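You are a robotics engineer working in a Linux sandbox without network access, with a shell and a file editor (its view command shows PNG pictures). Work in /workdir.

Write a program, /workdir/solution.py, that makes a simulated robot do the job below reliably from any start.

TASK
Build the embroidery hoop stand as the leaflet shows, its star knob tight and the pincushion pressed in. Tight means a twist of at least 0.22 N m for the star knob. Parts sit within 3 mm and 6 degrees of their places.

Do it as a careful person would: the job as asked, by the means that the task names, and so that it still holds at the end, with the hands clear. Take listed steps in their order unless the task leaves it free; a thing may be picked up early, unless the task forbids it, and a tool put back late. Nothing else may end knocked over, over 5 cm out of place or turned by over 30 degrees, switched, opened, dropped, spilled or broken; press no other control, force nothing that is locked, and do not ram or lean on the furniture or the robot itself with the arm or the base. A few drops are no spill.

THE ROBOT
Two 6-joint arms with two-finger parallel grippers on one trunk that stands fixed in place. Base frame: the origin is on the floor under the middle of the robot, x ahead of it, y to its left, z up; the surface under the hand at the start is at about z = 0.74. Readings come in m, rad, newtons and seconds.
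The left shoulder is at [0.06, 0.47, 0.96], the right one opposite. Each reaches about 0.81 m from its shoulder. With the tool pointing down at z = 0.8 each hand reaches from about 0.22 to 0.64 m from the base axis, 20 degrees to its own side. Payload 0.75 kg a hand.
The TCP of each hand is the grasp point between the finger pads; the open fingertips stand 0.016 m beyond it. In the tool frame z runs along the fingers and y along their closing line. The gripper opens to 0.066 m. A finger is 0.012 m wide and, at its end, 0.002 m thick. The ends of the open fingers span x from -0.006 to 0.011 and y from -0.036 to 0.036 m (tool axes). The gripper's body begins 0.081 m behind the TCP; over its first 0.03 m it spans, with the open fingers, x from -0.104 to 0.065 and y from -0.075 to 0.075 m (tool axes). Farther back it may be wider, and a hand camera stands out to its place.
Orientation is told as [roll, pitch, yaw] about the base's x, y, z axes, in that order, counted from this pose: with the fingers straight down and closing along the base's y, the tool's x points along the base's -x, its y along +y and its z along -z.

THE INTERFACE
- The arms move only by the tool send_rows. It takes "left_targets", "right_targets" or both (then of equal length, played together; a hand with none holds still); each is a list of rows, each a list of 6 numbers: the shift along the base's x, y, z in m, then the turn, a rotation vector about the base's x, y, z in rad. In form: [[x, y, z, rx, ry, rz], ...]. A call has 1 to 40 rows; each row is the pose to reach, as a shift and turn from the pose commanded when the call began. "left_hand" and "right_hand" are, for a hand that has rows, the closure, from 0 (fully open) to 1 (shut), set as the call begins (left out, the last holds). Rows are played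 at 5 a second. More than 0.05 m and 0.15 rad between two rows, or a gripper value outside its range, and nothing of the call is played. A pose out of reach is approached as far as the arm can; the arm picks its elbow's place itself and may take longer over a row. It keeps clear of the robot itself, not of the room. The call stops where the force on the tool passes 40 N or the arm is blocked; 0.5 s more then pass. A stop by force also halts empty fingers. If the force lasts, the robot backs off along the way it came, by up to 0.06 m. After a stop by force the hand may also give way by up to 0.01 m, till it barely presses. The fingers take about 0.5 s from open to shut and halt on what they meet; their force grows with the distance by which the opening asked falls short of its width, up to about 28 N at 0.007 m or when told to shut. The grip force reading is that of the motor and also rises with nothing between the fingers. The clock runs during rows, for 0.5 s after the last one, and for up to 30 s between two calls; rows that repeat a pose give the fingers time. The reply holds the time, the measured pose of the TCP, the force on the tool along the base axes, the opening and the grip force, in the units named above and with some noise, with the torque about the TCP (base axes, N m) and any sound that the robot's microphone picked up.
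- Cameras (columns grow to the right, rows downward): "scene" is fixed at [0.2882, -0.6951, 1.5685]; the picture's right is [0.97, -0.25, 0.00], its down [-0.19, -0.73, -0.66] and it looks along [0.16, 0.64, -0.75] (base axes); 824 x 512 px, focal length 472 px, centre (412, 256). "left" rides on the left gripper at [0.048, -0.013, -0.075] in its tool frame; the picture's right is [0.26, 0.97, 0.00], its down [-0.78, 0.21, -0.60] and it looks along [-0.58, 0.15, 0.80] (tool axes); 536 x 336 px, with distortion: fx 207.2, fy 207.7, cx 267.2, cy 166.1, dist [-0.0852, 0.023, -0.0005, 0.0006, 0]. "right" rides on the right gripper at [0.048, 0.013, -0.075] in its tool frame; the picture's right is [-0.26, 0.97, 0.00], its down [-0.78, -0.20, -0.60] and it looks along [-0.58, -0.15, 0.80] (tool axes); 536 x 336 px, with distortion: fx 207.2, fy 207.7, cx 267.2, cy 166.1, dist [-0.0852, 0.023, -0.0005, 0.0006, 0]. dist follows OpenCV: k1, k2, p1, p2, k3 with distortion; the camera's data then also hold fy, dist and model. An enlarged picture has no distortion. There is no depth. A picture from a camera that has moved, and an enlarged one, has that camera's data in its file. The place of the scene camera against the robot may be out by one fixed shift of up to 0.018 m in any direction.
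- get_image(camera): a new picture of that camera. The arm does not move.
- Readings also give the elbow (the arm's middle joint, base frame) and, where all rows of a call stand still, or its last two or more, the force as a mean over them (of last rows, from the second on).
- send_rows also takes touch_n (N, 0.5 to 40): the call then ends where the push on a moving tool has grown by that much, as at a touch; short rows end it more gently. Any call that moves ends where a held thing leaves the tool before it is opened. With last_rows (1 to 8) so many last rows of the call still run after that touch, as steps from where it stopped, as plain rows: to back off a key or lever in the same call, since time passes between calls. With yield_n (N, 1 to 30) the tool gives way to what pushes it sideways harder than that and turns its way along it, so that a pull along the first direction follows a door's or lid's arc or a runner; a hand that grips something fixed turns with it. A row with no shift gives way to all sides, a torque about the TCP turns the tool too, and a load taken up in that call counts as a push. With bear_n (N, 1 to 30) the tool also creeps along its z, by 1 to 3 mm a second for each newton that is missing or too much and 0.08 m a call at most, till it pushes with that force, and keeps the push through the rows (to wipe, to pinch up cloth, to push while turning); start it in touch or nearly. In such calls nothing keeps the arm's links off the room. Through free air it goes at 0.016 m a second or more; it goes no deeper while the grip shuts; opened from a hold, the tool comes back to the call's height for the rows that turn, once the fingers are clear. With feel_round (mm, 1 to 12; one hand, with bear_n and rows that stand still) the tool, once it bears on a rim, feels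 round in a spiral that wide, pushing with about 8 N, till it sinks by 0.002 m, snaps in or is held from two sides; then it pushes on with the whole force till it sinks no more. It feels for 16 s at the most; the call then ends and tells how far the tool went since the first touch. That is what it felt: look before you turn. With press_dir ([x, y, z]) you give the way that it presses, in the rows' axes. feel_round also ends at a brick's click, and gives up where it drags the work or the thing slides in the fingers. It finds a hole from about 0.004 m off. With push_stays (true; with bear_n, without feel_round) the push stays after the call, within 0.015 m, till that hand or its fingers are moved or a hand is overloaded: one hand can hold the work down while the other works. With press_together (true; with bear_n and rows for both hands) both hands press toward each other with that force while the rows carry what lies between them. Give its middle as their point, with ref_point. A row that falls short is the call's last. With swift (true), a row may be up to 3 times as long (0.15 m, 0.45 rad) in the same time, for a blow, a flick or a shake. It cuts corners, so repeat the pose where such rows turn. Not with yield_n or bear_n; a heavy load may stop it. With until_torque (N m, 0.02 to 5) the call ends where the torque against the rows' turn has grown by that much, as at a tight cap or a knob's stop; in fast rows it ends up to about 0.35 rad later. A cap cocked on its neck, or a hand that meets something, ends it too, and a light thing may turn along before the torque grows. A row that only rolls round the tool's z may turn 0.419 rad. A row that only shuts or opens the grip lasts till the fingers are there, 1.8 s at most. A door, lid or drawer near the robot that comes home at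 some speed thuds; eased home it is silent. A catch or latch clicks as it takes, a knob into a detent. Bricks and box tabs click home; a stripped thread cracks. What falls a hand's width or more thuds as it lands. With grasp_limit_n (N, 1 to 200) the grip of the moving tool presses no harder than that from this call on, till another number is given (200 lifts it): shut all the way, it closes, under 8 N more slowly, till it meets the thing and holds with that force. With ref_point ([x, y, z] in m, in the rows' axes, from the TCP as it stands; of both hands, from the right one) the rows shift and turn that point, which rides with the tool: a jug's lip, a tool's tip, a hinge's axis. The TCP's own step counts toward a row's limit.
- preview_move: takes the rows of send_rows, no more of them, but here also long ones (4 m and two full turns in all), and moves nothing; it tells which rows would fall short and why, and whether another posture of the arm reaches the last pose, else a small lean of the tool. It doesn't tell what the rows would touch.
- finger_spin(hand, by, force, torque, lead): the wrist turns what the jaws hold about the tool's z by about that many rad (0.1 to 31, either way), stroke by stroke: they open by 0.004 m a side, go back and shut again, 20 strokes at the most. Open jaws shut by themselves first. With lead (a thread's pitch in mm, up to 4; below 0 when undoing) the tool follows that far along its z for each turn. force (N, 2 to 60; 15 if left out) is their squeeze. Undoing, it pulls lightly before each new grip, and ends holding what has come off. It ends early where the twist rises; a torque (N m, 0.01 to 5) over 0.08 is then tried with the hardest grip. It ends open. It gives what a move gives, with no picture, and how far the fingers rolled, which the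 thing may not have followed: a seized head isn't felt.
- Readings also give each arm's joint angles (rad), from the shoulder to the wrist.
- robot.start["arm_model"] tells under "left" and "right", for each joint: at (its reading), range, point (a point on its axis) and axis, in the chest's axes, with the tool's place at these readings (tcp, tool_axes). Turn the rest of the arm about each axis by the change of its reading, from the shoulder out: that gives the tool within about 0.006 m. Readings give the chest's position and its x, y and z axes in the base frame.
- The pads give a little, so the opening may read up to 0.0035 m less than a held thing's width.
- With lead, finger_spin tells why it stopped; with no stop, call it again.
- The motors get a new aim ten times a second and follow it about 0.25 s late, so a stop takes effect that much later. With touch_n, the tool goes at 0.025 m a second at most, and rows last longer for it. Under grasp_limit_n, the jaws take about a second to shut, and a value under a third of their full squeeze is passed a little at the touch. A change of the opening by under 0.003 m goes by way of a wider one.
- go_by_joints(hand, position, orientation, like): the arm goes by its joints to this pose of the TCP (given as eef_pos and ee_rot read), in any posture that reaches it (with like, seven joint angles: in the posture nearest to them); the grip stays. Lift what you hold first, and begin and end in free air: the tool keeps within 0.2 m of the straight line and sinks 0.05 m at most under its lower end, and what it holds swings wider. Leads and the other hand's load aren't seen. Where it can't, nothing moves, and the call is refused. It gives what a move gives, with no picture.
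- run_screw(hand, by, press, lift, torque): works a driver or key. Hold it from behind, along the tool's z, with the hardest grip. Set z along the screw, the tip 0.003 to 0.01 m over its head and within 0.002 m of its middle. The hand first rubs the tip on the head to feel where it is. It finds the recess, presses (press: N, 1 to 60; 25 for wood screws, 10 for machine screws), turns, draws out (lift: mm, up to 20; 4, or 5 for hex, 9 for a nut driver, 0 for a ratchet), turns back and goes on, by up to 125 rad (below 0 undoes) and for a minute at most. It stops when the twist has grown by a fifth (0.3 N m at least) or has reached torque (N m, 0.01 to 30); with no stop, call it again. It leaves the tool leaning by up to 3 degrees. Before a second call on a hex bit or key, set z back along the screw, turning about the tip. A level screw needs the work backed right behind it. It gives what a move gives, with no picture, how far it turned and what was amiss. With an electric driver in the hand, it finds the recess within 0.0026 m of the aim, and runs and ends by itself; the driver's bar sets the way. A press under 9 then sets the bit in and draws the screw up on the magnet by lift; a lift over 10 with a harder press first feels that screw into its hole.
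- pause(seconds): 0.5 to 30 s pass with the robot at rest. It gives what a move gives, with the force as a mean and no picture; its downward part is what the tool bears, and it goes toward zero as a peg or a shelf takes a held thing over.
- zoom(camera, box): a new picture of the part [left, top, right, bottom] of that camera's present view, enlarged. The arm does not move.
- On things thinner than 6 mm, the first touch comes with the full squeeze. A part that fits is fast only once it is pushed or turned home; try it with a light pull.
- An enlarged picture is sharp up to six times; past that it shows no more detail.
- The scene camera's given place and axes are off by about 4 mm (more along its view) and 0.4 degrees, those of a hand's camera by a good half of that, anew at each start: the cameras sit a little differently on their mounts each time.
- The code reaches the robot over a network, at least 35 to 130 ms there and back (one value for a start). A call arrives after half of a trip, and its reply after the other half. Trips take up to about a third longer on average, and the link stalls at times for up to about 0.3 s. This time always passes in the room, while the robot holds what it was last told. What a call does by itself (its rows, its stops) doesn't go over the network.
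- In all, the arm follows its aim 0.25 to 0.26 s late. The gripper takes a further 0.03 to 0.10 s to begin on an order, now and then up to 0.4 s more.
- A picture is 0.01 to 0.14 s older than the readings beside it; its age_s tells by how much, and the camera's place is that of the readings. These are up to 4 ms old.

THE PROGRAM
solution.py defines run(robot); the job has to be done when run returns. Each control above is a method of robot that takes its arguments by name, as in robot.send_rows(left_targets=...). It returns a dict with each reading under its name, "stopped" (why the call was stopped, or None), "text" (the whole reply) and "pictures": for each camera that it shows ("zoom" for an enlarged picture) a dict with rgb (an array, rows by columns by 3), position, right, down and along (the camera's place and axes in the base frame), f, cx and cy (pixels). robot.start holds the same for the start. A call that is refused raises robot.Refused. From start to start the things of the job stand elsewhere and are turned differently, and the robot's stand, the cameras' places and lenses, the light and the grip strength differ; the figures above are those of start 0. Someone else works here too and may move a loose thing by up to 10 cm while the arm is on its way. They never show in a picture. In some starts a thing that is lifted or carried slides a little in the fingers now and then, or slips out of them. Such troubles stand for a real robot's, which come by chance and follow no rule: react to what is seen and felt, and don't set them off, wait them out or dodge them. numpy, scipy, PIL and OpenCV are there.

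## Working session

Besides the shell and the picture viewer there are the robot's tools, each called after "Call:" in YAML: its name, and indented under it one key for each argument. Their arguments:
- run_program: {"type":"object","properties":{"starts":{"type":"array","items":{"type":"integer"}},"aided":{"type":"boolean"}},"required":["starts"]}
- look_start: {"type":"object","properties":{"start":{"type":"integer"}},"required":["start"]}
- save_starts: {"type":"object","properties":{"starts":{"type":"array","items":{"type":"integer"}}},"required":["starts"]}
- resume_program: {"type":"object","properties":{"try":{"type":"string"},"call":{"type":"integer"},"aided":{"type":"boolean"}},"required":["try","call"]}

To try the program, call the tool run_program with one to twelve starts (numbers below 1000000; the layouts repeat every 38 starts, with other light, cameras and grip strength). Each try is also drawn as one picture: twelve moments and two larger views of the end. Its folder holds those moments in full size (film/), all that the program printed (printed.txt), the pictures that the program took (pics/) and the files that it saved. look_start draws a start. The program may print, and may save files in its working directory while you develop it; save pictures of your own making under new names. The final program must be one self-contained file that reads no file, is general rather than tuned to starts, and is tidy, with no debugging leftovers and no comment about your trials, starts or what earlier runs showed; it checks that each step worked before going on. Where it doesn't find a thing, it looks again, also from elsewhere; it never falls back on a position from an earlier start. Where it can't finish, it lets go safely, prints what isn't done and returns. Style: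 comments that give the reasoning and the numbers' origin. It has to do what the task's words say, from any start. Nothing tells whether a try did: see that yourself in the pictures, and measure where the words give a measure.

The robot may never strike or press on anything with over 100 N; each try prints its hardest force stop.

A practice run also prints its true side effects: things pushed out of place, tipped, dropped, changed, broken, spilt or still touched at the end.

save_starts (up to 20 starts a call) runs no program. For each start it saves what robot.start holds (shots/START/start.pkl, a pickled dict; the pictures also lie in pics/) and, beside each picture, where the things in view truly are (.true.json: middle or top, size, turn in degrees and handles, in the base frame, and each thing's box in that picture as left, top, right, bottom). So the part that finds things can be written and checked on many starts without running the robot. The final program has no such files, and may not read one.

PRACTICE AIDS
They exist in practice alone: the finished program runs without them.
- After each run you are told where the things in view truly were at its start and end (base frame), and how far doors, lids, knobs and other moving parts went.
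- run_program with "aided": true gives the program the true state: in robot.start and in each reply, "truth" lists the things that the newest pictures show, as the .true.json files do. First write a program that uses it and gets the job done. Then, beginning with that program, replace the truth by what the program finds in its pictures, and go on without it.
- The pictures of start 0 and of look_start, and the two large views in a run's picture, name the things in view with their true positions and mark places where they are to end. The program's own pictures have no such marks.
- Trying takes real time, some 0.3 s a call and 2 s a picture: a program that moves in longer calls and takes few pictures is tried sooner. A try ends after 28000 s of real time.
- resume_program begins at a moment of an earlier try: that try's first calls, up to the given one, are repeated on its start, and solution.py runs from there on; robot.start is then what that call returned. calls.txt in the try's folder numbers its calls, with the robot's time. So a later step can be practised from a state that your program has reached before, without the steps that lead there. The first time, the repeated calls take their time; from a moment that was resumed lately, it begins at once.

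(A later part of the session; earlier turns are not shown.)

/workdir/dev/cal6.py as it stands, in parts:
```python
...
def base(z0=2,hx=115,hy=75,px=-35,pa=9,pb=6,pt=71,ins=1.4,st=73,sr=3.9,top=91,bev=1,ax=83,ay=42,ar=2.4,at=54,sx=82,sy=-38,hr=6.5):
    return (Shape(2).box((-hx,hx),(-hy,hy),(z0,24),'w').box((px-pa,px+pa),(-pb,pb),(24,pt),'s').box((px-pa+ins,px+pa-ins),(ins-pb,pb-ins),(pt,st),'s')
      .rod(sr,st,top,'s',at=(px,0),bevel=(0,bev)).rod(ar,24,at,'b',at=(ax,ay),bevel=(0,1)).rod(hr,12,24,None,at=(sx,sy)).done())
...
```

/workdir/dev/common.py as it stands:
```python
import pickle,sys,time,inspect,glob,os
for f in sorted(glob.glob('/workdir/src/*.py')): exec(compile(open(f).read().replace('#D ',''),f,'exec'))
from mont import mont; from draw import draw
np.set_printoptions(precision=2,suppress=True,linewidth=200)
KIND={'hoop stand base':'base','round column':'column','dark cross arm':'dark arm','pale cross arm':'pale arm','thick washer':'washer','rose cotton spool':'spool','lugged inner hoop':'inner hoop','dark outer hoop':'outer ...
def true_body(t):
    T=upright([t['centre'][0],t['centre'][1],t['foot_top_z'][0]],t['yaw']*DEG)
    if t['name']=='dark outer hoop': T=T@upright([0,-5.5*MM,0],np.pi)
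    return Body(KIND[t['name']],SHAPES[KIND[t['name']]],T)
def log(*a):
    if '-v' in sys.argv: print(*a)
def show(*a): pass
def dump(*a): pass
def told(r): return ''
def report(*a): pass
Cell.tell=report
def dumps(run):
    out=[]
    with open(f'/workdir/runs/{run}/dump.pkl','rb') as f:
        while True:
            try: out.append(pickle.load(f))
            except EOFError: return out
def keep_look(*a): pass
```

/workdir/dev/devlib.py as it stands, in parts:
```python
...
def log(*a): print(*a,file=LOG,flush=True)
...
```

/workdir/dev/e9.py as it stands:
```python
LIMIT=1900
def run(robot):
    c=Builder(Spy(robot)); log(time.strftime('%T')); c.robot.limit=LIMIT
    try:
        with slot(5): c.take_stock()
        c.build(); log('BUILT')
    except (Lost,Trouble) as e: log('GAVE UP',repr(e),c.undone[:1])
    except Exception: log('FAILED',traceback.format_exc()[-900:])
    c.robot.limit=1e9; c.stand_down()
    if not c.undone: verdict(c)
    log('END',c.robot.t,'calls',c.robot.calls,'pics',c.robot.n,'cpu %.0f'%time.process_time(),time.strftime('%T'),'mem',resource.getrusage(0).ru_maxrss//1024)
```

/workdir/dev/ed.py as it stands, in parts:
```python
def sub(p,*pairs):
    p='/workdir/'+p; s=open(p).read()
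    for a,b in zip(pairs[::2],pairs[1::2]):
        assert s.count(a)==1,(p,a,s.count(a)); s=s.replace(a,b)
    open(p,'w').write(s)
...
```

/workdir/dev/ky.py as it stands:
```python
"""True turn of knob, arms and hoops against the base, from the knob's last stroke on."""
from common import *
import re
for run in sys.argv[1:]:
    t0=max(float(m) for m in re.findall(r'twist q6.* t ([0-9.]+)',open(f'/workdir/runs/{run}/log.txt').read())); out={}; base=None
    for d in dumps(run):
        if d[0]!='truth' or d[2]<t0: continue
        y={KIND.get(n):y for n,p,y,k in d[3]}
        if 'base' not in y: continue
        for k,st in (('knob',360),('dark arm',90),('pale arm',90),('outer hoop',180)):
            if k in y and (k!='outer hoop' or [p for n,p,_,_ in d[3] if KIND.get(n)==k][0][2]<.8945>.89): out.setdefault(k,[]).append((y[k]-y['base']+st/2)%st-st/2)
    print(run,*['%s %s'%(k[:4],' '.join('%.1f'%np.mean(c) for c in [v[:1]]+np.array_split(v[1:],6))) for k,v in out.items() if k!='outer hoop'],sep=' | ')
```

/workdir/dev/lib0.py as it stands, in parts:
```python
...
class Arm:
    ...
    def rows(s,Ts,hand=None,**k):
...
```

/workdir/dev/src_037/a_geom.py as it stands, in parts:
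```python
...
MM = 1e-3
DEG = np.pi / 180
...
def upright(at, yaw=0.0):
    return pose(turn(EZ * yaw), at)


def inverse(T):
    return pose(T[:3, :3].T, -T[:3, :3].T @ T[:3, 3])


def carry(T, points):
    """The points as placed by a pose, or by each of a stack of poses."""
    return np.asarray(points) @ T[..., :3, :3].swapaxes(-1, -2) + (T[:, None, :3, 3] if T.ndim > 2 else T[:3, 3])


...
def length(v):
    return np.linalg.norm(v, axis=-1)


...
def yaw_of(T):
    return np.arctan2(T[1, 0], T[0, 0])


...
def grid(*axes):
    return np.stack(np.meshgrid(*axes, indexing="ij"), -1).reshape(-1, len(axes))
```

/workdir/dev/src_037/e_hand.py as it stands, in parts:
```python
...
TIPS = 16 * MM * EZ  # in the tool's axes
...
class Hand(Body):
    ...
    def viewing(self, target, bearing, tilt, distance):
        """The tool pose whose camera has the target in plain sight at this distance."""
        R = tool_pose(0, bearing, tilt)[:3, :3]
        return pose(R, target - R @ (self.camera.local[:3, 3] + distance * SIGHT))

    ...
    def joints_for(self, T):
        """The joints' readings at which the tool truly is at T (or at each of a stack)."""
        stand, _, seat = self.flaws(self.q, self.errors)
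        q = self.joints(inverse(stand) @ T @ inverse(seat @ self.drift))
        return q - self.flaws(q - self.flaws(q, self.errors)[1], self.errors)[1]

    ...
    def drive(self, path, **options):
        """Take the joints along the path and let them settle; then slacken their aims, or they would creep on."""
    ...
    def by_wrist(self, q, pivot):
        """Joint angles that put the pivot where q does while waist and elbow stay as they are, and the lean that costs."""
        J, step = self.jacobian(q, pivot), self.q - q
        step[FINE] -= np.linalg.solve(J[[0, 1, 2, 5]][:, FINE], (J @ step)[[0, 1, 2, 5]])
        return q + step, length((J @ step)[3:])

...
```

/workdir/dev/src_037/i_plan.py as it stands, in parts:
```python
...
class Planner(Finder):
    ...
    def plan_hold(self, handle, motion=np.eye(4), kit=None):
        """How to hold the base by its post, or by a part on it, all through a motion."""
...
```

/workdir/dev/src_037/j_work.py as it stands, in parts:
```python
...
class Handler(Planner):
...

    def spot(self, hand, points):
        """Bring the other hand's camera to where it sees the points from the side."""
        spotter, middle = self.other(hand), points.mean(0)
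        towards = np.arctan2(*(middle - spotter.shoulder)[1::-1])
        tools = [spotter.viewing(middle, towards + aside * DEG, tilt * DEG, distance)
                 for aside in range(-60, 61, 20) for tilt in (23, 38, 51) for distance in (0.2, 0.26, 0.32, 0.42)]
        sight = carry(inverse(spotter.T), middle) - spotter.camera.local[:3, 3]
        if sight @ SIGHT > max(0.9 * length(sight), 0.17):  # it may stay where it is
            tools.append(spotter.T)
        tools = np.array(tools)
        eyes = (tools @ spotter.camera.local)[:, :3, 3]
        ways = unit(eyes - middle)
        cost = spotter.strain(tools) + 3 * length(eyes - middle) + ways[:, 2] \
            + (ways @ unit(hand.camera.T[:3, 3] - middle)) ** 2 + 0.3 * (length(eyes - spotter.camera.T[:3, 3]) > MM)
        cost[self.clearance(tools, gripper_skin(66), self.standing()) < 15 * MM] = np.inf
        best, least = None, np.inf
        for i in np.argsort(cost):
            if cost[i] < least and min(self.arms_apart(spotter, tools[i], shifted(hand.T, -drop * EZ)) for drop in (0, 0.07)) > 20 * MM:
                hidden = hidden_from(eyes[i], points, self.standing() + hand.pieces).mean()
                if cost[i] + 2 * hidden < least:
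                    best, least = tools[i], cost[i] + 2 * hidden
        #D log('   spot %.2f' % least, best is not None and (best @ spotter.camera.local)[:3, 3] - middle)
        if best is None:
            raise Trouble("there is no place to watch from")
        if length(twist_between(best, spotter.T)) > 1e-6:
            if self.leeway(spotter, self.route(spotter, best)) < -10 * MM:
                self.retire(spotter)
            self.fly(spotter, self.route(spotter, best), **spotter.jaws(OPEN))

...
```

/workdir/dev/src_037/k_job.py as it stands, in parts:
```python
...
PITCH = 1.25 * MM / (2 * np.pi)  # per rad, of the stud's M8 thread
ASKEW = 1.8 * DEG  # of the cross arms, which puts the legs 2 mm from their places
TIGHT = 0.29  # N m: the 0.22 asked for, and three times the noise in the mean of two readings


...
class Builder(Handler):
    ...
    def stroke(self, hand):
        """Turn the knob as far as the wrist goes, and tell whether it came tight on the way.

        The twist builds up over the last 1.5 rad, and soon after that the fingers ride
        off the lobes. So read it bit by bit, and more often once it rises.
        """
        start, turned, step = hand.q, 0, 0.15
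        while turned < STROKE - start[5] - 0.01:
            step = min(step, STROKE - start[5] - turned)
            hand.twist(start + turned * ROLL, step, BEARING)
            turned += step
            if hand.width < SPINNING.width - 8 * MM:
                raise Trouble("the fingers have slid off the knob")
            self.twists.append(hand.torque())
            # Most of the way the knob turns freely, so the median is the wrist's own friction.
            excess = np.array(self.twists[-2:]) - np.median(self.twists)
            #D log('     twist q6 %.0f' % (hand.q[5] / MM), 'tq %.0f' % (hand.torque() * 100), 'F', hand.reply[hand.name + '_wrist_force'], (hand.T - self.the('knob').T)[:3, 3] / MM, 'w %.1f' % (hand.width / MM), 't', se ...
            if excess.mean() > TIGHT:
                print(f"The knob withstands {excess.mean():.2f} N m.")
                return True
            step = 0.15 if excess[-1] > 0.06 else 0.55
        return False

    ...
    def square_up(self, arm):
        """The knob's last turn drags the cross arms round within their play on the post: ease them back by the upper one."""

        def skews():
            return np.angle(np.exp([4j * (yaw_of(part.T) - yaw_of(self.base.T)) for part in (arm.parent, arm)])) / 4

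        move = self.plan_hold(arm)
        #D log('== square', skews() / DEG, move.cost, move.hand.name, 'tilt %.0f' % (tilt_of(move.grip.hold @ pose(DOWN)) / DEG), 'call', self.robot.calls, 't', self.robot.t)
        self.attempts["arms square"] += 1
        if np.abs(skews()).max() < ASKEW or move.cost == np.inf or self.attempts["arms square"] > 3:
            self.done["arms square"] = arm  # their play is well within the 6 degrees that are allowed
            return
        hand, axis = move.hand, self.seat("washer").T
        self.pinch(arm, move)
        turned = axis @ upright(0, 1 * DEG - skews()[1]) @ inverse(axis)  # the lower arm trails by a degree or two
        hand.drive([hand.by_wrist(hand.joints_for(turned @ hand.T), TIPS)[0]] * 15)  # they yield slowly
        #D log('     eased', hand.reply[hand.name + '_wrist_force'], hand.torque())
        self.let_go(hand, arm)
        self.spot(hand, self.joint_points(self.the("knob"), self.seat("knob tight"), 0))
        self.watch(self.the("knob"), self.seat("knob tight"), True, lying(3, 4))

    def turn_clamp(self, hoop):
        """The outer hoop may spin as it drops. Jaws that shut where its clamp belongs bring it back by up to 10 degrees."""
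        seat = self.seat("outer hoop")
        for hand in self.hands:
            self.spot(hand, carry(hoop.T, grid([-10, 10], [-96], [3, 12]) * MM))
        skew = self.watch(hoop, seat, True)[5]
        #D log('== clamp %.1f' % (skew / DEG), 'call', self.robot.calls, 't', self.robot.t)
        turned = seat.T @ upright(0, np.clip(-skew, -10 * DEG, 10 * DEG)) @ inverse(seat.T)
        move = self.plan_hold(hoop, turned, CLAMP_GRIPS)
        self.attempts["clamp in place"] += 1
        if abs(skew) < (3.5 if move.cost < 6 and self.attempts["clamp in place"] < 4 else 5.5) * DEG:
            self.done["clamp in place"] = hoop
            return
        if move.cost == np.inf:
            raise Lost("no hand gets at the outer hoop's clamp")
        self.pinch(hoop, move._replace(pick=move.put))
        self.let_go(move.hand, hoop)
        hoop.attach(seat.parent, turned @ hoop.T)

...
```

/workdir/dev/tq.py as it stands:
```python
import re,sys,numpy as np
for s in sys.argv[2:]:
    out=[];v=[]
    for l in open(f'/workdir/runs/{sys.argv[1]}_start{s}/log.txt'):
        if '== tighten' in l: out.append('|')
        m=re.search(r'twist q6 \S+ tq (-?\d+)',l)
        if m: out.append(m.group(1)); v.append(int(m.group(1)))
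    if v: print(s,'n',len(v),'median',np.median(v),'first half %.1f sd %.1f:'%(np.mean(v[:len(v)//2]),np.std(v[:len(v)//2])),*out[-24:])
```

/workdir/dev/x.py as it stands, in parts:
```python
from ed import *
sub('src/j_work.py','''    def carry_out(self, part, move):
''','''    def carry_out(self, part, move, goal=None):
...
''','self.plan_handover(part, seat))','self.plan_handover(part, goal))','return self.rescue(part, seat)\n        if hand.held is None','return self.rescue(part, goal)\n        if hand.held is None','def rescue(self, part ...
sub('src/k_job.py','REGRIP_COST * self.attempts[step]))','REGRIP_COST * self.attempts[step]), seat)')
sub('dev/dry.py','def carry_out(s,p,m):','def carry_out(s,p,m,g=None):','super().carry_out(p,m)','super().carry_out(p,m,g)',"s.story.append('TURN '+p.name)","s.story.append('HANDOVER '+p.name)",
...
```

View /workdir/pics/a.png

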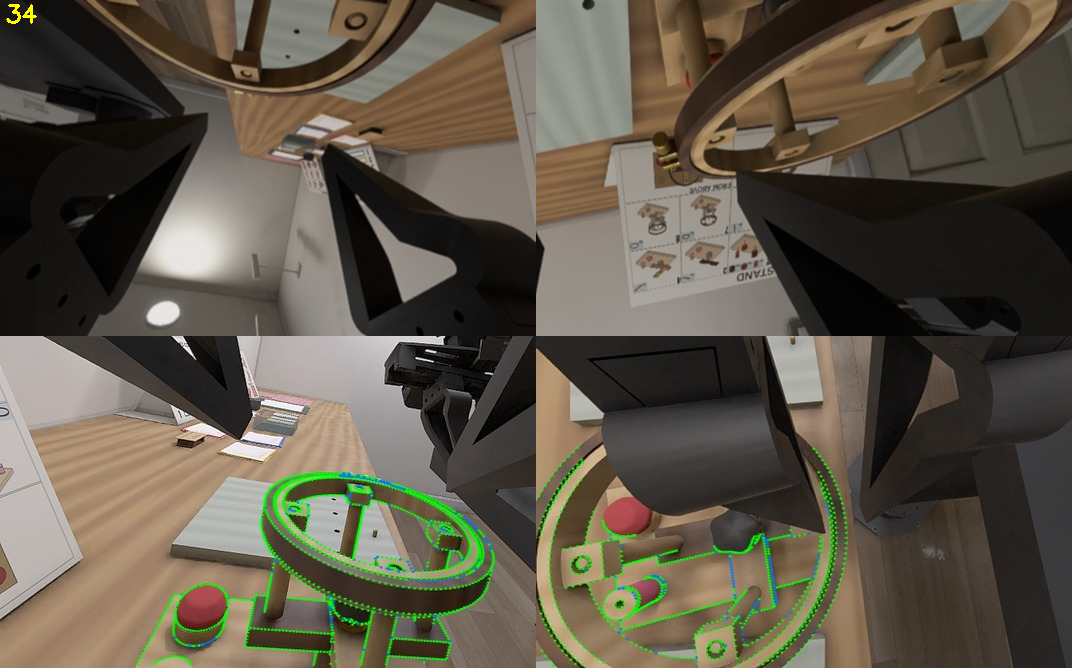

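```bash
cd /workdir/dev && cat > /tmp/e.py <<'EOF'
from ed import *
sub('src/j_work.py',
'''    def spot(self, hand, points):
        """Bring the other hand's camera to where it sees the points from the side."""
''','''    def spot(self, hand, points, from_above=False):
        """Bring the other hand's camera to where it sees the points, as a rule from the side."""
''',
'''        tools = [spotter.viewing(middle, towards + aside * DEG, tilt * DEG, distance)
                 for aside in range(-60, 61, 20) for tilt in (23, 38, 51) for distance in (0.2, 0.26, 0.32, 0.42)]
''','''        tilts, steepness_cost = ((0, 12, 25, 40), -2) if from_above else ((23, 38, 51), 1)
        tools = [spotter.viewing(middle, towards + aside * DEG, tilt * DEG, distance)
                 for aside in range(-60, 61, 20) for tilt in tilts for distance in (0.2, 0.26, 0.32, 0.42)]
''',
'''3 * length(eyes - middle) + ways[:, 2] \\''','''3 * length(eyes - middle) + steepness_cost * ways[:, 2] \\''')
sub('src/k_job.py',
'''ASKEW = 1.8 * DEG  # of the cross arms, which puts the legs 2 mm from their places
TIGHT = 0.29  # N m: the 0.22 asked for, and three times the noise in the mean of two readings
''','''ASKEW = 0.85 * DEG  # of the cross arms, which puts the legs about 1 mm from their places
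TIGHT = 0.29  # N m: the 0.22 asked for, and three times the noise in the mean of two readings
AMPLE = 0.35  # a fifth more, in case the wrist's friction grows with its load
''',
'''        The twist builds up over the last 1.5 rad, and soon after that the fingers ride
        off the lobes. So read it bit by bit, and more often once it rises.
''','''        The twist builds up over the last 2 rad, and soon after that the fingers ride
        off the lobes. So read it bit by bit, more often once it rises, and give it
        three more bits at most once it is tight.
''',
'''            excess = np.array(self.twists[-2:]) - np.median(self.twists)
''','''            excess = np.array(self.twists) - np.median(self.twists)
            means = np.convolve(excess, [0.5, 0.5])[-5:-1]
''',
'''            if excess.mean() > TIGHT:
                print(f"The knob withstands {excess.mean():.2f} N m.")
''','''            if means[-1] > AMPLE or means[0] > TIGHT:
                print(f"The knob withstands {means.max():.2f} N m.")
''',
'''        move = self.plan_hold(arm)
        #D log('== square', skews() / DEG''','''        move = self.plan_hold(arm)
        #D log('== square', skews / DEG''',
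'''by the upper one."""

        def skews():
            return np.angle(np.exp([4j * (yaw_of(part.T) - yaw_of(self.base.T)) for part in (arm.parent, arm)])) / 4

''','''by the upper one."""
        skews = np.angle(np.exp([4j * (yaw_of(part.T) - yaw_of(self.base.T)) for part in (arm.parent, arm)])) / 4
''',
'''        if np.abs(skews()).max() < ASKEW or move.cost == np.inf or self.attempts["arms square"] > 3:
''','''        if abs(skews.mean()) < ASKEW or move.cost == np.inf or self.attempts["arms square"] > 5:
''',
'''        turned = axis @ upright(0, 1 * DEG - skews()[1]) @ inverse(axis)  # the lower arm trails by a degree or two
        hand.drive([hand.by_wrist(hand.joints_for(turned @ hand.T), TIPS)[0]] * 15)  # they yield slowly
''','''        # The pads give by some degrees, and the arms yield by a degree in about 14 rows.
        turned = axis @ upright(0, -skews[1] - 3 * DEG * np.sign(skews.mean())) @ inverse(axis)
        hand.drive([hand.by_wrist(hand.joints_for(turned @ hand.T), TIPS)[0]] * round(14 * abs(skews.mean()) / DEG))
''',
'''            self.spot(hand, carry(hoop.T, grid([-10, 10], [-96], [3, 12]) * MM))
''','''            self.spot(hand, carry(hoop.T, grid([-10, 10], [-96], [3, 12]) * MM), from_above=True)
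''',
'''(3.5 if move.cost < 6''','''(3 if move.cost < 6''')
EOF
PYTHONPATH=. python /tmp/e.py; export OMP_NUM_THREADS=1;  (python dry.py 11 5 2>&1 | grep -o "^[0-9]* t=[0-9]*\|SHOVE[^,]*\|LOST.*\|TROUBLE[^,]*\|Error.*" | tr '\n' ' ' & python dry.py 9 18 2>&1 | grep -o "^[0-9]* t=[0-9]*\|SHOVE[^,]*\|LOST.*\|TROUBLE[^,]*\|Error.*" | tr '\n' ' '; wait); cd ..; sed -i 's/LIMIT=1900/LIMIT=2100/' dev/e9.py; sh dev/build.sh e9.py
```

```text
9 t=700 18 t=686 11 t=810 5 t=705 09:09:51
```

Call:
run_program:
  starts: [68,69,70,71,72,73,74,75]
  aided: true

```text
start 68: the program ran to its end; ended at 1246 s after 652 calls; force stops 0; side effects: none; picture: runs/039_start68/film.png
truly, at the start (base frame, m): hoop stand base middle [0.56, 0.087, 0.785], turned 104.0 degrees; round column middle [0.371, -0.09, 0.758], turned 171.0 degrees; dark cross arm middle [0.592, 0.295, 0.763], turned 2.0 degrees; pale cross arm middle [0.456, 0.404, 0.763], turned 108.0 degrees; thick washer middle [0.409, -0.288, 0.759], turned 59.0 degrees; rose cotton spool middle [0.411, -0.351, 0.76], turned -98.0 degrees; lugged inner hoop middle [0.59, 0.424, 0.764], turned -87.0 degrees; dark outer hoop middle [0.604, -0.199, 0.763], turned -140.0 degrees; hoop leg middle [0.485, -0.105, 0.791], turned -90.0 degrees; hoop leg middle [0.485, -0.165, 0.791], turned -90.0 degrees; hoop leg middle [0.485, -0.225, 0.791], turned -90.0 degrees; hoop leg middle [0.485, -0.285, 0.791], turned -90.0 degrees; star knob middle [0.382, -0.222, 0.758], turned -102.0 degrees; pincushion middle [0.486, -0.39, 0.761], turned -38.0 degrees; hoop parts board middle [0.523, 0.372, 0.748], turned -87.0 degrees; leg parts board middle [0.545, -0.195, 0.755], turned -90.0 degrees
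truly, at the end (base frame, m): hoop stand base middle [0.423, 0.081, 0.785], turned 92.0 degrees; round column middle [0.425, 0.045, 0.782], turned -130.0 degrees; dark cross arm middle [0.424, 0.046, 0.807], turned -87.0 degrees; pale cross arm middle [0.424, 0.046, 0.807], turned -178.0 degrees; rose cotton spool middle [0.379, 0.162, 0.784], turned -102.0 degrees; lugged inner hoop middle [0.424, 0.046, 0.892], turned -88.0 degrees; dark outer hoop middle [0.429, 0.046, 0.894], turned -88.0 degrees; hoop leg middle [0.427, -0.014, 0.849], turned -99.0 degrees; hoop leg middle [0.364, 0.044, 0.849], turned -147.0 degrees; hoop leg middle [0.484, 0.049, 0.849], turned -115.0 degrees; hoop leg middle [0.421, 0.106, 0.849], turned -101.0 degrees; star knob middle [0.424, 0.046, 0.83], turned 58.0 degrees; pincushion middle [0.458, 0.165, 0.776], turned 43.0 degrees; hoop parts board middle [0.523, 0.372, 0.748], turned -87.0 degrees
The knob withstands 0.41 N m.

start 69: the program ran to its end; ended at 1114 s after 608 calls; force stops 0; side effects: none; picture: runs/039_start69/film.png
truly, at the start (base frame, m): hoop stand base middle [0.509, -0.02, 0.785], turned -56.0 degrees; round column middle [0.328, -0.13, 0.758], turned 60.0 degrees; dark cross arm middle [0.38, 0.313, 0.763], turned 91.0 degrees; pale cross arm middle [0.318, 0.259, 0.763], turned -93.0 degrees; thick washer middle [0.265, -0.04, 0.743], turned 74.0 degrees; rose cotton spool middle [0.293, -0.447, 0.76], turned -108.0 degrees; lugged inner hoop middle [0.572, 0.327, 0.763], turned 143.0 degrees; dark outer hoop middle [0.504, -0.299, 0.763], turned -140.0 degrees; hoop leg middle [0.385, -0.205, 0.791], turned -90.0 degrees; hoop leg middle [0.385, -0.265, 0.791], turned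 -90.0 degrees; hoop leg middle [0.385, -0.325, 0.791], turned -90.0 degrees; hoop leg middle [0.385, -0.385, 0.791], turned -90.0 degrees; star knob middle [0.321, -0.291, 0.767], turned 95.0 degrees; pincushion middle [0.5, -0.295, 0.768], turned -90.0 degrees; hoop parts board middle [0.439, 0.271, 0.748], turned -92.0 degrees; leg parts board middle [0.445, -0.295, 0.755], turned -90.0 degrees
truly, at the end (base frame, m): hoop stand base middle [0.391, -0.024, 0.785], turned -49.0 degrees; round column middle [0.368, 0.002, 0.782], turned -141.0 degrees; dark cross arm middle [0.368, 0.002, 0.807], turned -51.0 degrees; pale cross arm middle [0.368, 0.002, 0.807], turned -139.0 degrees; thick washer middle [0.368, 0.003, 0.817], turned 163.0 degrees; rose cotton spool middle [0.477, -0.058, 0.784], turned 98.0 degrees; lugged inner hoop middle [0.368, 0.003, 0.892], turned 129.0 degrees; dark outer hoop middle [0.363, -0.002, 0.894], turned 131.0 degrees; hoop leg middle [0.413, 0.041, 0.849], turned 39.0 degrees; hoop leg middle [0.33, 0.049, 0.849], turned 39.0 degrees; hoop leg middle [0.405, -0.045, 0.849], turned -5.0 degrees; hoop leg middle [0.322, -0.036, 0.849], turned -138.0 degrees; star knob middle [0.368, 0.002, 0.83], turned 167.0 degrees; pincushion middle [0.417, -0.111, 0.776], turned -166.0 degrees; hoop parts board middle [0.439, 0.271, 0.748], turned -92.0 degrees; leg parts board middle [0.445, -0.295, 0.755], turned -90.0 degrees
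The knob withstands 0.39 N m.

start 70: the program ran to its end; ended at 1230 s after 632 calls; force stops 0; side effects: none; picture: runs/039_start70/film.png
truly, at the start (base frame, m): hoop stand base middle [0.529, -0.017, 0.785], turned -2.0 degrees; round column middle [0.345, -0.405, 0.758], turned 126.0 degrees; dark cross arm middle [0.534, 0.134, 0.756], turned -27.0 degrees; pale cross arm middle [0.347, 0.364, 0.763], turned -121.0 degrees; thick washer middle [0.394, -0.246, 0.759], turned 44.0 degrees; rose cotton spool middle [0.416, -0.425, 0.76], turned 17.0 degrees; lugged inner hoop middle [0.584, 0.347, 0.764], turned -167.0 degrees; dark outer hoop middle [0.554, -0.249, 0.763], turned -140.0 degrees; hoop leg middle [0.435, -0.155, 0.791], turned -90.0 degrees; hoop leg middle [0.435, -0.215, 0.791], turned -90.0 degrees; hoop leg middle [0.435, -0.275, 0.791], turned -90.0 degrees; hoop leg middle [0.435, -0.335, 0.791], turned -90.0 degrees; star knob middle [0.35, -0.099, 0.751], turned -22.0 degrees; pincushion middle [0.55, -0.245, 0.768], turned -90.0 degrees; hoop parts board middle [0.491, 0.295, 0.748], turned -92.0 degrees; leg parts board middle [0.495, -0.245, 0.755], turned -90.0 degrees
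truly, at the end (base frame, m): hoop stand base middle [0.43, 0.012, 0.785], turned -10.0 degrees; round column middle [0.395, 0.017, 0.782], turned 115.0 degrees; dark cross arm middle [0.395, 0.018, 0.807], turned -11.0 degrees; pale cross arm middle [0.395, 0.018, 0.807], turned -102.0 degrees; rose cotton spool middle [0.517, 0.038, 0.784], turned -23.0 degrees; lugged inner hoop middle [0.395, 0.017, 0.892], turned 78.0 degrees; dark outer hoop middle [0.394, 0.011, 0.894], turned 169.0 degrees; hoop leg middle [0.383, -0.04, 0.849], turned -99.0 degrees; hoop leg middle [0.336, 0.029, 0.849], turned -148.0 degrees; hoop leg middle [0.453, 0.006, 0.849], turned -119.0 degrees; hoop leg middle [0.407, 0.077, 0.849], turned -99.0 degrees; star knob middle [0.395, 0.018, 0.83], turned -130.0 degrees; pincushion middle [0.503, -0.04, 0.776], turned -101.0 degrees; hoop parts board middle [0.491, 0.295, 0.748], turned -92.0 degrees
The knob withstands 0.52 N m.

start 71: the program ran to its end; ended at 1188 s after 635 calls; force stops 0; side effects: none; picture: runs/039_start71/film.png
truly, at the start (base frame, m): hoop stand base middle [0.483, 0.026, 0.785], turned -76.0 degrees; round column middle [0.28, 0.039, 0.758], turned -8.0 degrees; dark cross arm middle [0.386, 0.31, 0.763], turned -92.0 degrees; pale cross arm middle [0.328, 0.218, 0.763], turned 93.0 degrees; thick washer middle [0.303, -0.142, 0.753], turned -101.0 degrees; rose cotton spool middle [0.294, -0.085, 0.76], turned 90.0 degrees; lugged inner hoop middle [0.533, 0.374, 0.764], turned 116.0 degrees; dark outer hoop middle [0.505, -0.275, 0.763], turned -149.0 degrees; hoop leg middle [0.402, -0.164, 0.791], turned -99.0 degrees; hoop leg middle [0.393, -0.223, 0.791], turned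 -99.0 degrees; hoop leg middle [0.384, -0.283, 0.791], turned -99.0 degrees; hoop leg middle [0.375, -0.342, 0.791], turned -99.0 degrees; star knob middle [0.313, -0.025, 0.751], turned 39.0 degrees; pincushion middle [0.502, -0.27, 0.768], turned -99.0 degrees; leg parts board middle [0.447, -0.262, 0.755], turned -99.0 degrees; hoop parts board middle [0.451, 0.307, 0.748], turned -92.0 degrees
truly, at the end (base frame, m): hoop stand base middle [0.418, 0.01, 0.785], turned -71.0 degrees; round column middle [0.406, 0.043, 0.782], turned 35.0 degrees; dark cross arm middle [0.406, 0.043, 0.807], turned -72.0 degrees; pale cross arm middle [0.406, 0.043, 0.807], turned 18.0 degrees; rose cotton spool middle [0.483, -0.053, 0.784], turned 77.0 degrees; lugged inner hoop middle [0.405, 0.043, 0.892], turned -162.0 degrees; dark outer hoop middle [0.399, 0.041, 0.894], turned 109.0 degrees; hoop leg middle [0.424, -0.014, 0.849], turned 111.0 degrees; hoop leg middle [0.349, 0.024, 0.849], turned -148.0 degrees; hoop leg middle [0.388, 0.1, 0.849], turned -148.0 degrees; hoop leg middle [0.463, 0.062, 0.849], turned -131.0 degrees; star knob middle [0.406, 0.043, 0.83], turned -160.0 degrees; pincushion middle [0.408, -0.08, 0.776], turned 23.0 degrees; leg parts board middle [0.447, -0.262, 0.755], turned -99.0 degrees
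The knob withstands 0.40 N m.

start 72: the program ran to its end; ended at 1360 s after 742 calls; force stops 0; side effects: none; picture: runs/039_start72/film.png
truly, at the start (base frame, m): hoop stand base middle [0.502, 0.132, 0.785], turned 1.0 degrees; round column middle [0.505, 0.266, 0.76], turned 175.0 degrees; dark cross arm middle [0.481, 0.504, 0.763], turned -77.0 degrees; pale cross arm middle [0.417, 0.431, 0.763], turned -90.0 degrees; thick washer middle [0.664, 0.128, 0.743], turned 132.0 degrees; rose cotton spool middle [0.436, 0.024, 0.76], turned 162.0 degrees; lugged inner hoop middle [0.636, 0.373, 0.764], turned -1.0 degrees; dark outer hoop middle [0.604, -0.149, 0.763], turned -140.0 degrees; hoop leg middle [0.485, -0.055, 0.791], turned -90.0 degrees; hoop leg middle [0.485, -0.115, 0.791], turned -90.0 degrees; hoop leg middle [0.485, -0.175, 0.791], turned -90.0 degrees; hoop leg middle [0.485, -0.235, 0.791], turned -90.0 degrees; star knob middle [0.371, -0.3, 0.751], turned -1.0 degrees; pincushion middle [0.6, -0.145, 0.768], turned -90.0 degrees; hoop parts board middle [0.545, 0.432, 0.748], turned -90.0 degrees; leg parts board middle [0.545, -0.145, 0.755], turned -90.0 degrees
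truly, at the end (base frame, m): hoop stand base middle [0.46, 0.067, 0.785], turned 9.0 degrees; round column middle [0.426, 0.061, 0.782], turned 134.0 degrees; dark cross arm middle [0.425, 0.062, 0.807], turned -170.0 degrees; pale cross arm middle [0.425, 0.062, 0.807], turned 99.0 degrees; thick washer middle [0.425, 0.063, 0.817], turned 99.0 degrees; rose cotton spool middle [0.535, 0.12, 0.784], turned -99.0 degrees; lugged inner hoop middle [0.425, 0.063, 0.892], turned -80.0 degrees; dark outer hoop middle [0.425, 0.057, 0.894], turned -172.0 degrees; hoop leg middle [0.416, 0.122, 0.849], turned -178.0 degrees; hoop leg middle [0.484, 0.073, 0.849], turned -6.0 degrees; hoop leg middle [0.435, 0.003, 0.849], turned -134.0 degrees; hoop leg middle [0.366, 0.052, 0.849], turned -80.0 degrees; star knob middle [0.425, 0.062, 0.83], turned -118.0 degrees; pincushion middle [0.547, 0.042, 0.776], turned 0.0 degrees; hoop parts board middle [0.545, 0.432, 0.748], turned -90.0 degrees
Trouble at the step 'pale arm': the pale arm does not go on.
The knob withstands 0.39 N m.

start 73: the program ran to its end; ended at 1827 s after 913 calls; force stops 0; side effects: none; picture: runs/039_start73/film.png
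truly, at the start (base frame, m): hoop stand base middle [0.505, -0.07, 0.785], turned -90.0 degrees; round column middle [0.617, -0.176, 0.758], turned 175.0 degrees; dark cross arm middle [0.438, 0.154, 0.763], turned -94.0 degrees; pale cross arm middle [0.384, 0.309, 0.763], turned -93.0 degrees; thick washer middle [0.4, -0.213, 0.751], turned 58.0 degrees; rose cotton spool middle [0.48, -0.508, 0.76], turned -7.0 degrees; lugged inner hoop middle [0.597, 0.267, 0.764], turned -5.0 degrees; dark outer hoop middle [0.554, -0.349, 0.763], turned -140.0 degrees; hoop leg middle [0.435, -0.255, 0.791], turned -90.0 degrees; hoop leg middle [0.435, -0.315, 0.791], turned -90.0 degrees; hoop leg middle [0.435, -0.375, 0.791], turned -90.0 degrees; hoop leg middle [0.435, -0.435, 0.791], turned -90.0 degrees; star knob middle [0.32, -0.178, 0.751], turned -10.0 degrees; pincushion middle [0.382, -0.044, 0.761], turned 59.0 degrees; leg parts board middle [0.495, -0.345, 0.755], turned -90.0 degrees; hoop parts board middle [0.509, 0.223, 0.748], turned -91.0 degrees
truly, at the end (base frame, m): hoop stand base middle [0.378, -0.019, 0.785], turned -90.0 degrees; round column middle [0.378, 0.015, 0.782], turned -142.0 degrees; dark cross arm middle [0.378, 0.016, 0.807], turned 89.0 degrees; pale cross arm middle [0.378, 0.016, 0.807], turned 178.0 degrees; thick washer middle [0.378, 0.016, 0.817], turned -167.0 degrees; rose cotton spool middle [0.42, -0.1, 0.784], turned 179.0 degrees; lugged inner hoop middle [0.378, 0.016, 0.892], turned -1.0 degrees; dark outer hoop middle [0.372, 0.016, 0.894], turned 90.0 degrees; hoop leg middle [0.379, 0.076, 0.849], turned 72.0 degrees; hoop leg middle [0.438, 0.014, 0.849], turned 133.0 degrees; hoop leg middle [0.377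, -0.044, 0.849], turned 118.0 degrees; hoop leg middle [0.318, 0.017, 0.849], turned -91.0 degrees; star knob middle [0.378, 0.016, 0.83], turned 78.0 degrees; pincushion middle [0.34, -0.101, 0.776], turned -5.0 degrees; leg parts board middle [0.495, -0.345, 0.755], turned -90.0 degrees
Trouble at the step 'washer': the jaws shut to 0 mm on the washer.
The knob withstands 0.38 N m.

start 74: the program ran to its end; ended at 1171 s after 648 calls; force stops 0; side effects: none; picture: runs/039_start74/film.png
truly, at the start (base frame, m): hoop stand base middle [0.549, 0.024, 0.785], turned -83.0 degrees; round column middle [0.354, -0.055, 0.758], turned 98.0 degrees; dark cross arm middle [0.44, 0.261, 0.763], turned -77.0 degrees; pale cross arm middle [0.33, 0.161, 0.756], turned -123.0 degrees; thick washer middle [0.449, -0.405, 0.743], turned -114.0 degrees; rose cotton spool middle [0.321, -0.113, 0.76], turned 131.0 degrees; lugged inner hoop middle [0.601, 0.36, 0.764], turned -98.0 degrees; dark outer hoop middle [0.554, -0.249, 0.763], turned -140.0 degrees; hoop leg middle [0.435, -0.155, 0.791], turned -90.0 degrees; hoop leg middle [0.435, -0.215, 0.791], turned -90.0 degrees; hoop leg middle [0.435, -0.275, 0.791], turned -90.0 degrees; hoop leg middle [0.435, -0.335, 0.791], turned -90.0 degrees; star knob middle [0.319, -0.287, 0.758], turned -83.0 degrees; pincushion middle [0.55, -0.245, 0.768], turned -90.0 degrees; leg parts board middle [0.495, -0.245, 0.755], turned -90.0 degrees; hoop parts board middle [0.48, 0.321, 0.748], turned -95.0 degrees
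truly, at the end (base frame, m): hoop stand base middle [0.403, 0.017, 0.785], turned -71.0 degrees; round column middle [0.391, 0.051, 0.782], turned 110.0 degrees; dark cross arm middle [0.392, 0.05, 0.807], turned 108.0 degrees; pale cross arm middle [0.392, 0.051, 0.807], turned 19.0 degrees; thick washer middle [0.392, 0.05, 0.817], turned -104.0 degrees; rose cotton spool middle [0.47, -0.046, 0.784], turned 175.0 degrees; lugged inner hoop middle [0.392, 0.051, 0.892], turned -72.0 degrees; dark outer hoop middle [0.386, 0.049, 0.894], turned 108.0 degrees; hoop leg middle [0.335, 0.031, 0.849], turned -121.0 degrees; hoop leg middle [0.411, -0.007, 0.849], turned -96.0 degrees; hoop leg middle [0.373, 0.107, 0.849], turned -100.0 degrees; hoop leg middle [0.449, 0.07, 0.849], turned -116.0 degrees; star knob middle [0.392, 0.051, 0.83], turned 55.0 degrees; pincushion middle [0.394, -0.072, 0.776], turned -91.0 degrees; hoop parts board middle [0.48, 0.321, 0.748], turned -95.0 degrees
The knob withstands 0.39 N m.

start 75: the program ran to its end; ended at 1261 s after 640 calls; force stops 0; side effects: none; picture: runs/039_start75/film.png
truly, at the start (base frame, m): hoop stand base middle [0.614, 0.094, 0.785], turned -109.0 degrees; round column middle [0.42, -0.285, 0.774], turned -146.0 degrees; dark cross arm middle [0.466, 0.37, 0.763], turned -88.0 degrees; pale cross arm middle [0.403, 0.368, 0.763], turned -88.0 degrees; thick washer middle [0.372, -0.123, 0.743], turned 176.0 degrees; rose cotton spool middle [0.378, -0.354, 0.76], turned -29.0 degrees; lugged inner hoop middle [0.631, 0.436, 0.764], turned -101.0 degrees; dark outer hoop middle [0.604, -0.199, 0.763], turned -140.0 degrees; hoop leg middle [0.485, -0.105, 0.791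], turned -90.0 degrees; hoop leg middle [0.485, -0.165, 0.791], turned -90.0 degrees; hoop leg middle [0.485, -0.225, 0.791], turned -90.0 degrees; hoop leg middle [0.485, -0.285, 0.791], turned -90.0 degrees; star knob middle [0.476, -0.363, 0.751], turned 171.0 degrees; pincushion middle [0.399, 0.083, 0.761], turned -105.0 degrees; hoop parts board middle [0.531, 0.372, 0.748], turned -88.0 degrees; leg parts board middle [0.545, -0.195, 0.755], turned -90.0 degrees
truly, at the end (base frame, m): hoop stand base middle [0.441, 0.055, 0.785], turned -93.0 degrees; round column middle [0.443, 0.09, 0.782], turned -19.0 degrees; dark cross arm middle [0.443, 0.09, 0.807], turned 85.0 degrees; pale cross arm middle [0.443, 0.09, 0.807], turned 175.0 degrees; rose cotton spool middle [0.479, -0.029, 0.784], turned -82.0 degrees; lugged inner hoop middle [0.442, 0.091, 0.892], turned 175.0 degrees; dark outer hoop middle [0.436, 0.09, 0.894], turned 87.0 degrees; hoop leg middle [0.448, 0.15, 0.849], turned -170.0 degrees; hoop leg middle [0.383, 0.096, 0.849], turned 9.0 degrees; hoop leg middle [0.437, 0.031, 0.849], turned -128.0 degrees; hoop leg middle [0.502, 0.085, 0.849], turned -112.0 degrees; star knob middle [0.443, 0.09, 0.83], turned 51.0 degrees; pincushion middle [0.399, -0.025, 0.776], turned -143.0 degrees; hoop parts board middle [0.531, 0.372, 0.748], turned -88.0 degrees
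The knob withstands 0.42 N m.
```

```bash
cd /workdir; cp dev/solution_037.py /tmp/keep.py; cat > dev/sq.sh <<'EOF'
cd /workdir; for d in runs/$1_start*; do echo "$(basename $d | cut -c10-) $(grep -a -o '== square \[[^]]*\]\|eased.*' $d/log.txt | sed 's/== square//; s/\(\.[0-9][0-9]\)[0-9]*/\1/g; s/eased \[[^]]*\]//' | tr '\n' ' ') | $(grep -a -o '\(dark\|pale\|inner\|outer\) *[0-9.]* yaw [-0-9]*' $d/log.txt | tr '\n' ' ') $(grep -a VERDICT $d/log.txt | grep -o 'leg [0-9.]*' | cut -c5- | tr '\n' ' ') $(grep -a -o '== clamp [-0-9.]*' $d/log.txt | tr '\n' ' ')"; done
EOF
sh dev/sq.sh 039; python dev/tq.py 039 68 69 70 71 72 73 74 75 | cut -d: -f2; (cd dev; python ky.py 039_start{69,70,73,75}); grep -a -i "crack\|TOLD" runs/039_start*/log.txt | cut -c1-200 | head
```

```text
68  [-2.18 -3.56]  -0.22  [-0.45 -1.36]  -0.23  [ 0.35 -0.04]  |  0.7 0.3 0.9 1.1  == clamp 0.3 
69  [-2.47 -3.82]  -0.22  [-1.72 -2.33]  -0.22  [-0.68 -0.84]  | dark  0.4 yaw -2 inner 0.6 yaw -2  0.8 1.9 3.2 1.2  == clamp -0.3 
70  [-2.68 -3.84]  -0.01  [-1.57 -2.69]  -0.07  [-0.53 -0.98]  | pale  0.5 yaw -2 inner 1.2 yaw -2  2.3 0.7 2.3 1.1  == clamp -0.0 
71  [-2.18 -3.93]  -0.27  [-0.75 -1.44]  -0.22  [ 0.15 -0.15]  |  2.2 1.0 0.9 0.7  == clamp -0.4 
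72  [-2.22 -3.67]  -0.15  [-1.28 -2.26]  -0.17  [-0.86 -1.36]  -0.15  [0.21 0.26]  |  1.2 2.2 0.8 0.2  == clamp 0.0 
73  [0.22 0.17]  | pale  0.0 yaw -2  1.0 2.0 1.0 1.0  == clamp -0.1 
74  [-2.36 -2.34]  -0.21  [-0.96 -1.55]  -0.24  [-0.79 -1.04]  -0.19  [-0.09  0.01]  |  0.5 0.4 0.9 0.8  == clamp -0.4 
75  [ 1.67 -0.02]  | dark  0.2 yaw -2 pale  0.2 yaw -2 inner 1.3 yaw -2  2.0 2.9 2.9 2.0  == clamp -0.4 
 16 13 8 10 16 12 9 10 14 14 23 | 18 23 21 22 27 25 30 31 35 39 48 58
 13 19 16 | 14 14 14 17 20 14 18 20 19 27 25 29 36 | 23 36 44 41 52 58
 14 14 15 8 12 14 12 13 20 22 21 27 25 27 25 29 | 22 34 33 39 12 61 72
 | 10 11 16 13 10 17 15 20 24 25 25 21 26 23 23 32 | 29 32 35 47 49 60
 16 17 14 12 13 | 17 13 10 13 14 14 17 21 18 17 21 24 28 | 9 38 45 60
 10 18 15 12 | 15 15 13 10 15 15 14 12 21 20 23 33 32 | 34 41 44 49 56
 13 12 17 | 14 15 17 12 9 12 17 12 18 24 26 26 28 28 | 33 39 39 48 59
 15 10 | 13 15 16 15 11 14 16 19 22 23 25 27 24 27 31 41 | 39 45 52 62
039_start69 | knob -146.0 -144.9 -144.0 -144.0 -144.0 -144.0 -144.0 | dark -3.0 -1.1 0.1 -1.1 -2.0 -2.0 -2.0 | pale -4.0 -2.1 -0.9 0.0 0.0 0.0 0.0
039_start70 | knob -121.0 -120.2 -120.0 -120.0 -120.0 -120.0 -120.0 | dark -2.0 -1.2 -1.3 -2.2 -1.0 -1.0 -1.0 | pale -4.0 -2.3 -2.0 -2.0 -2.0 -2.0 -2.0
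039_start73 | knob 168.0 168.0 168.0 168.0 168.0 168.0 168.0 | dark 0.0 0.0 0.0 0.0 -0.7 -1.0 -1.0 | pale -2.0 -1.6 -1.3 -2.0 -2.0 -2.0 -2.0
039_start75 | knob 144.0 144.0 144.0 144.0 144.0 144.0 144.0 | dark 0.0 -0.4 -1.5 -2.0 -2.0 -2.0 -2.0 | pale -2.0 -2.0 -2.0 -2.0 -2.0 -2.0 -2.0
runs/039_start68/log.txt:   TOLD left joints allow a turn about the tool's z of: [2.967, -2.967]
runs/039_start68/log.txt:   TOLD right joints allow a turn about the tool's z of: [2.967, -2.967]
runs/039_start68/log.txt:   TOLD left joints allow a turn about the tool's z of: [3.84, -2.269] | heard: snap
runs/039_start69/log.txt:   TOLD left joints allow a turn about the tool's z of: [2.967, -2.967]
runs/039_start69/log.txt:   TOLD right joints allow a turn about the tool's z of: [2.967, -2.967]
runs/039_start69/log.txt:   TOLD right joints allow a turn about the tool's z of: [2.793, -3.142] | heard: snap
runs/039_start70/log.txt:   TOLD left joints allow a turn about the tool's z of: [2.967, -2.967]
runs/039_start70/log.txt:   TOLD right joints allow a turn about the tool's z of: [2.967, -2.967]
runs/039_start70/log.txt:   TOLD right joints allow a turn about the tool's z of: [0.524, -5.411] | heard: snap
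runs/039_start71/log.txt:   TOLD left joints allow a turn about the tool's z of: [2.967, -2.967]
```

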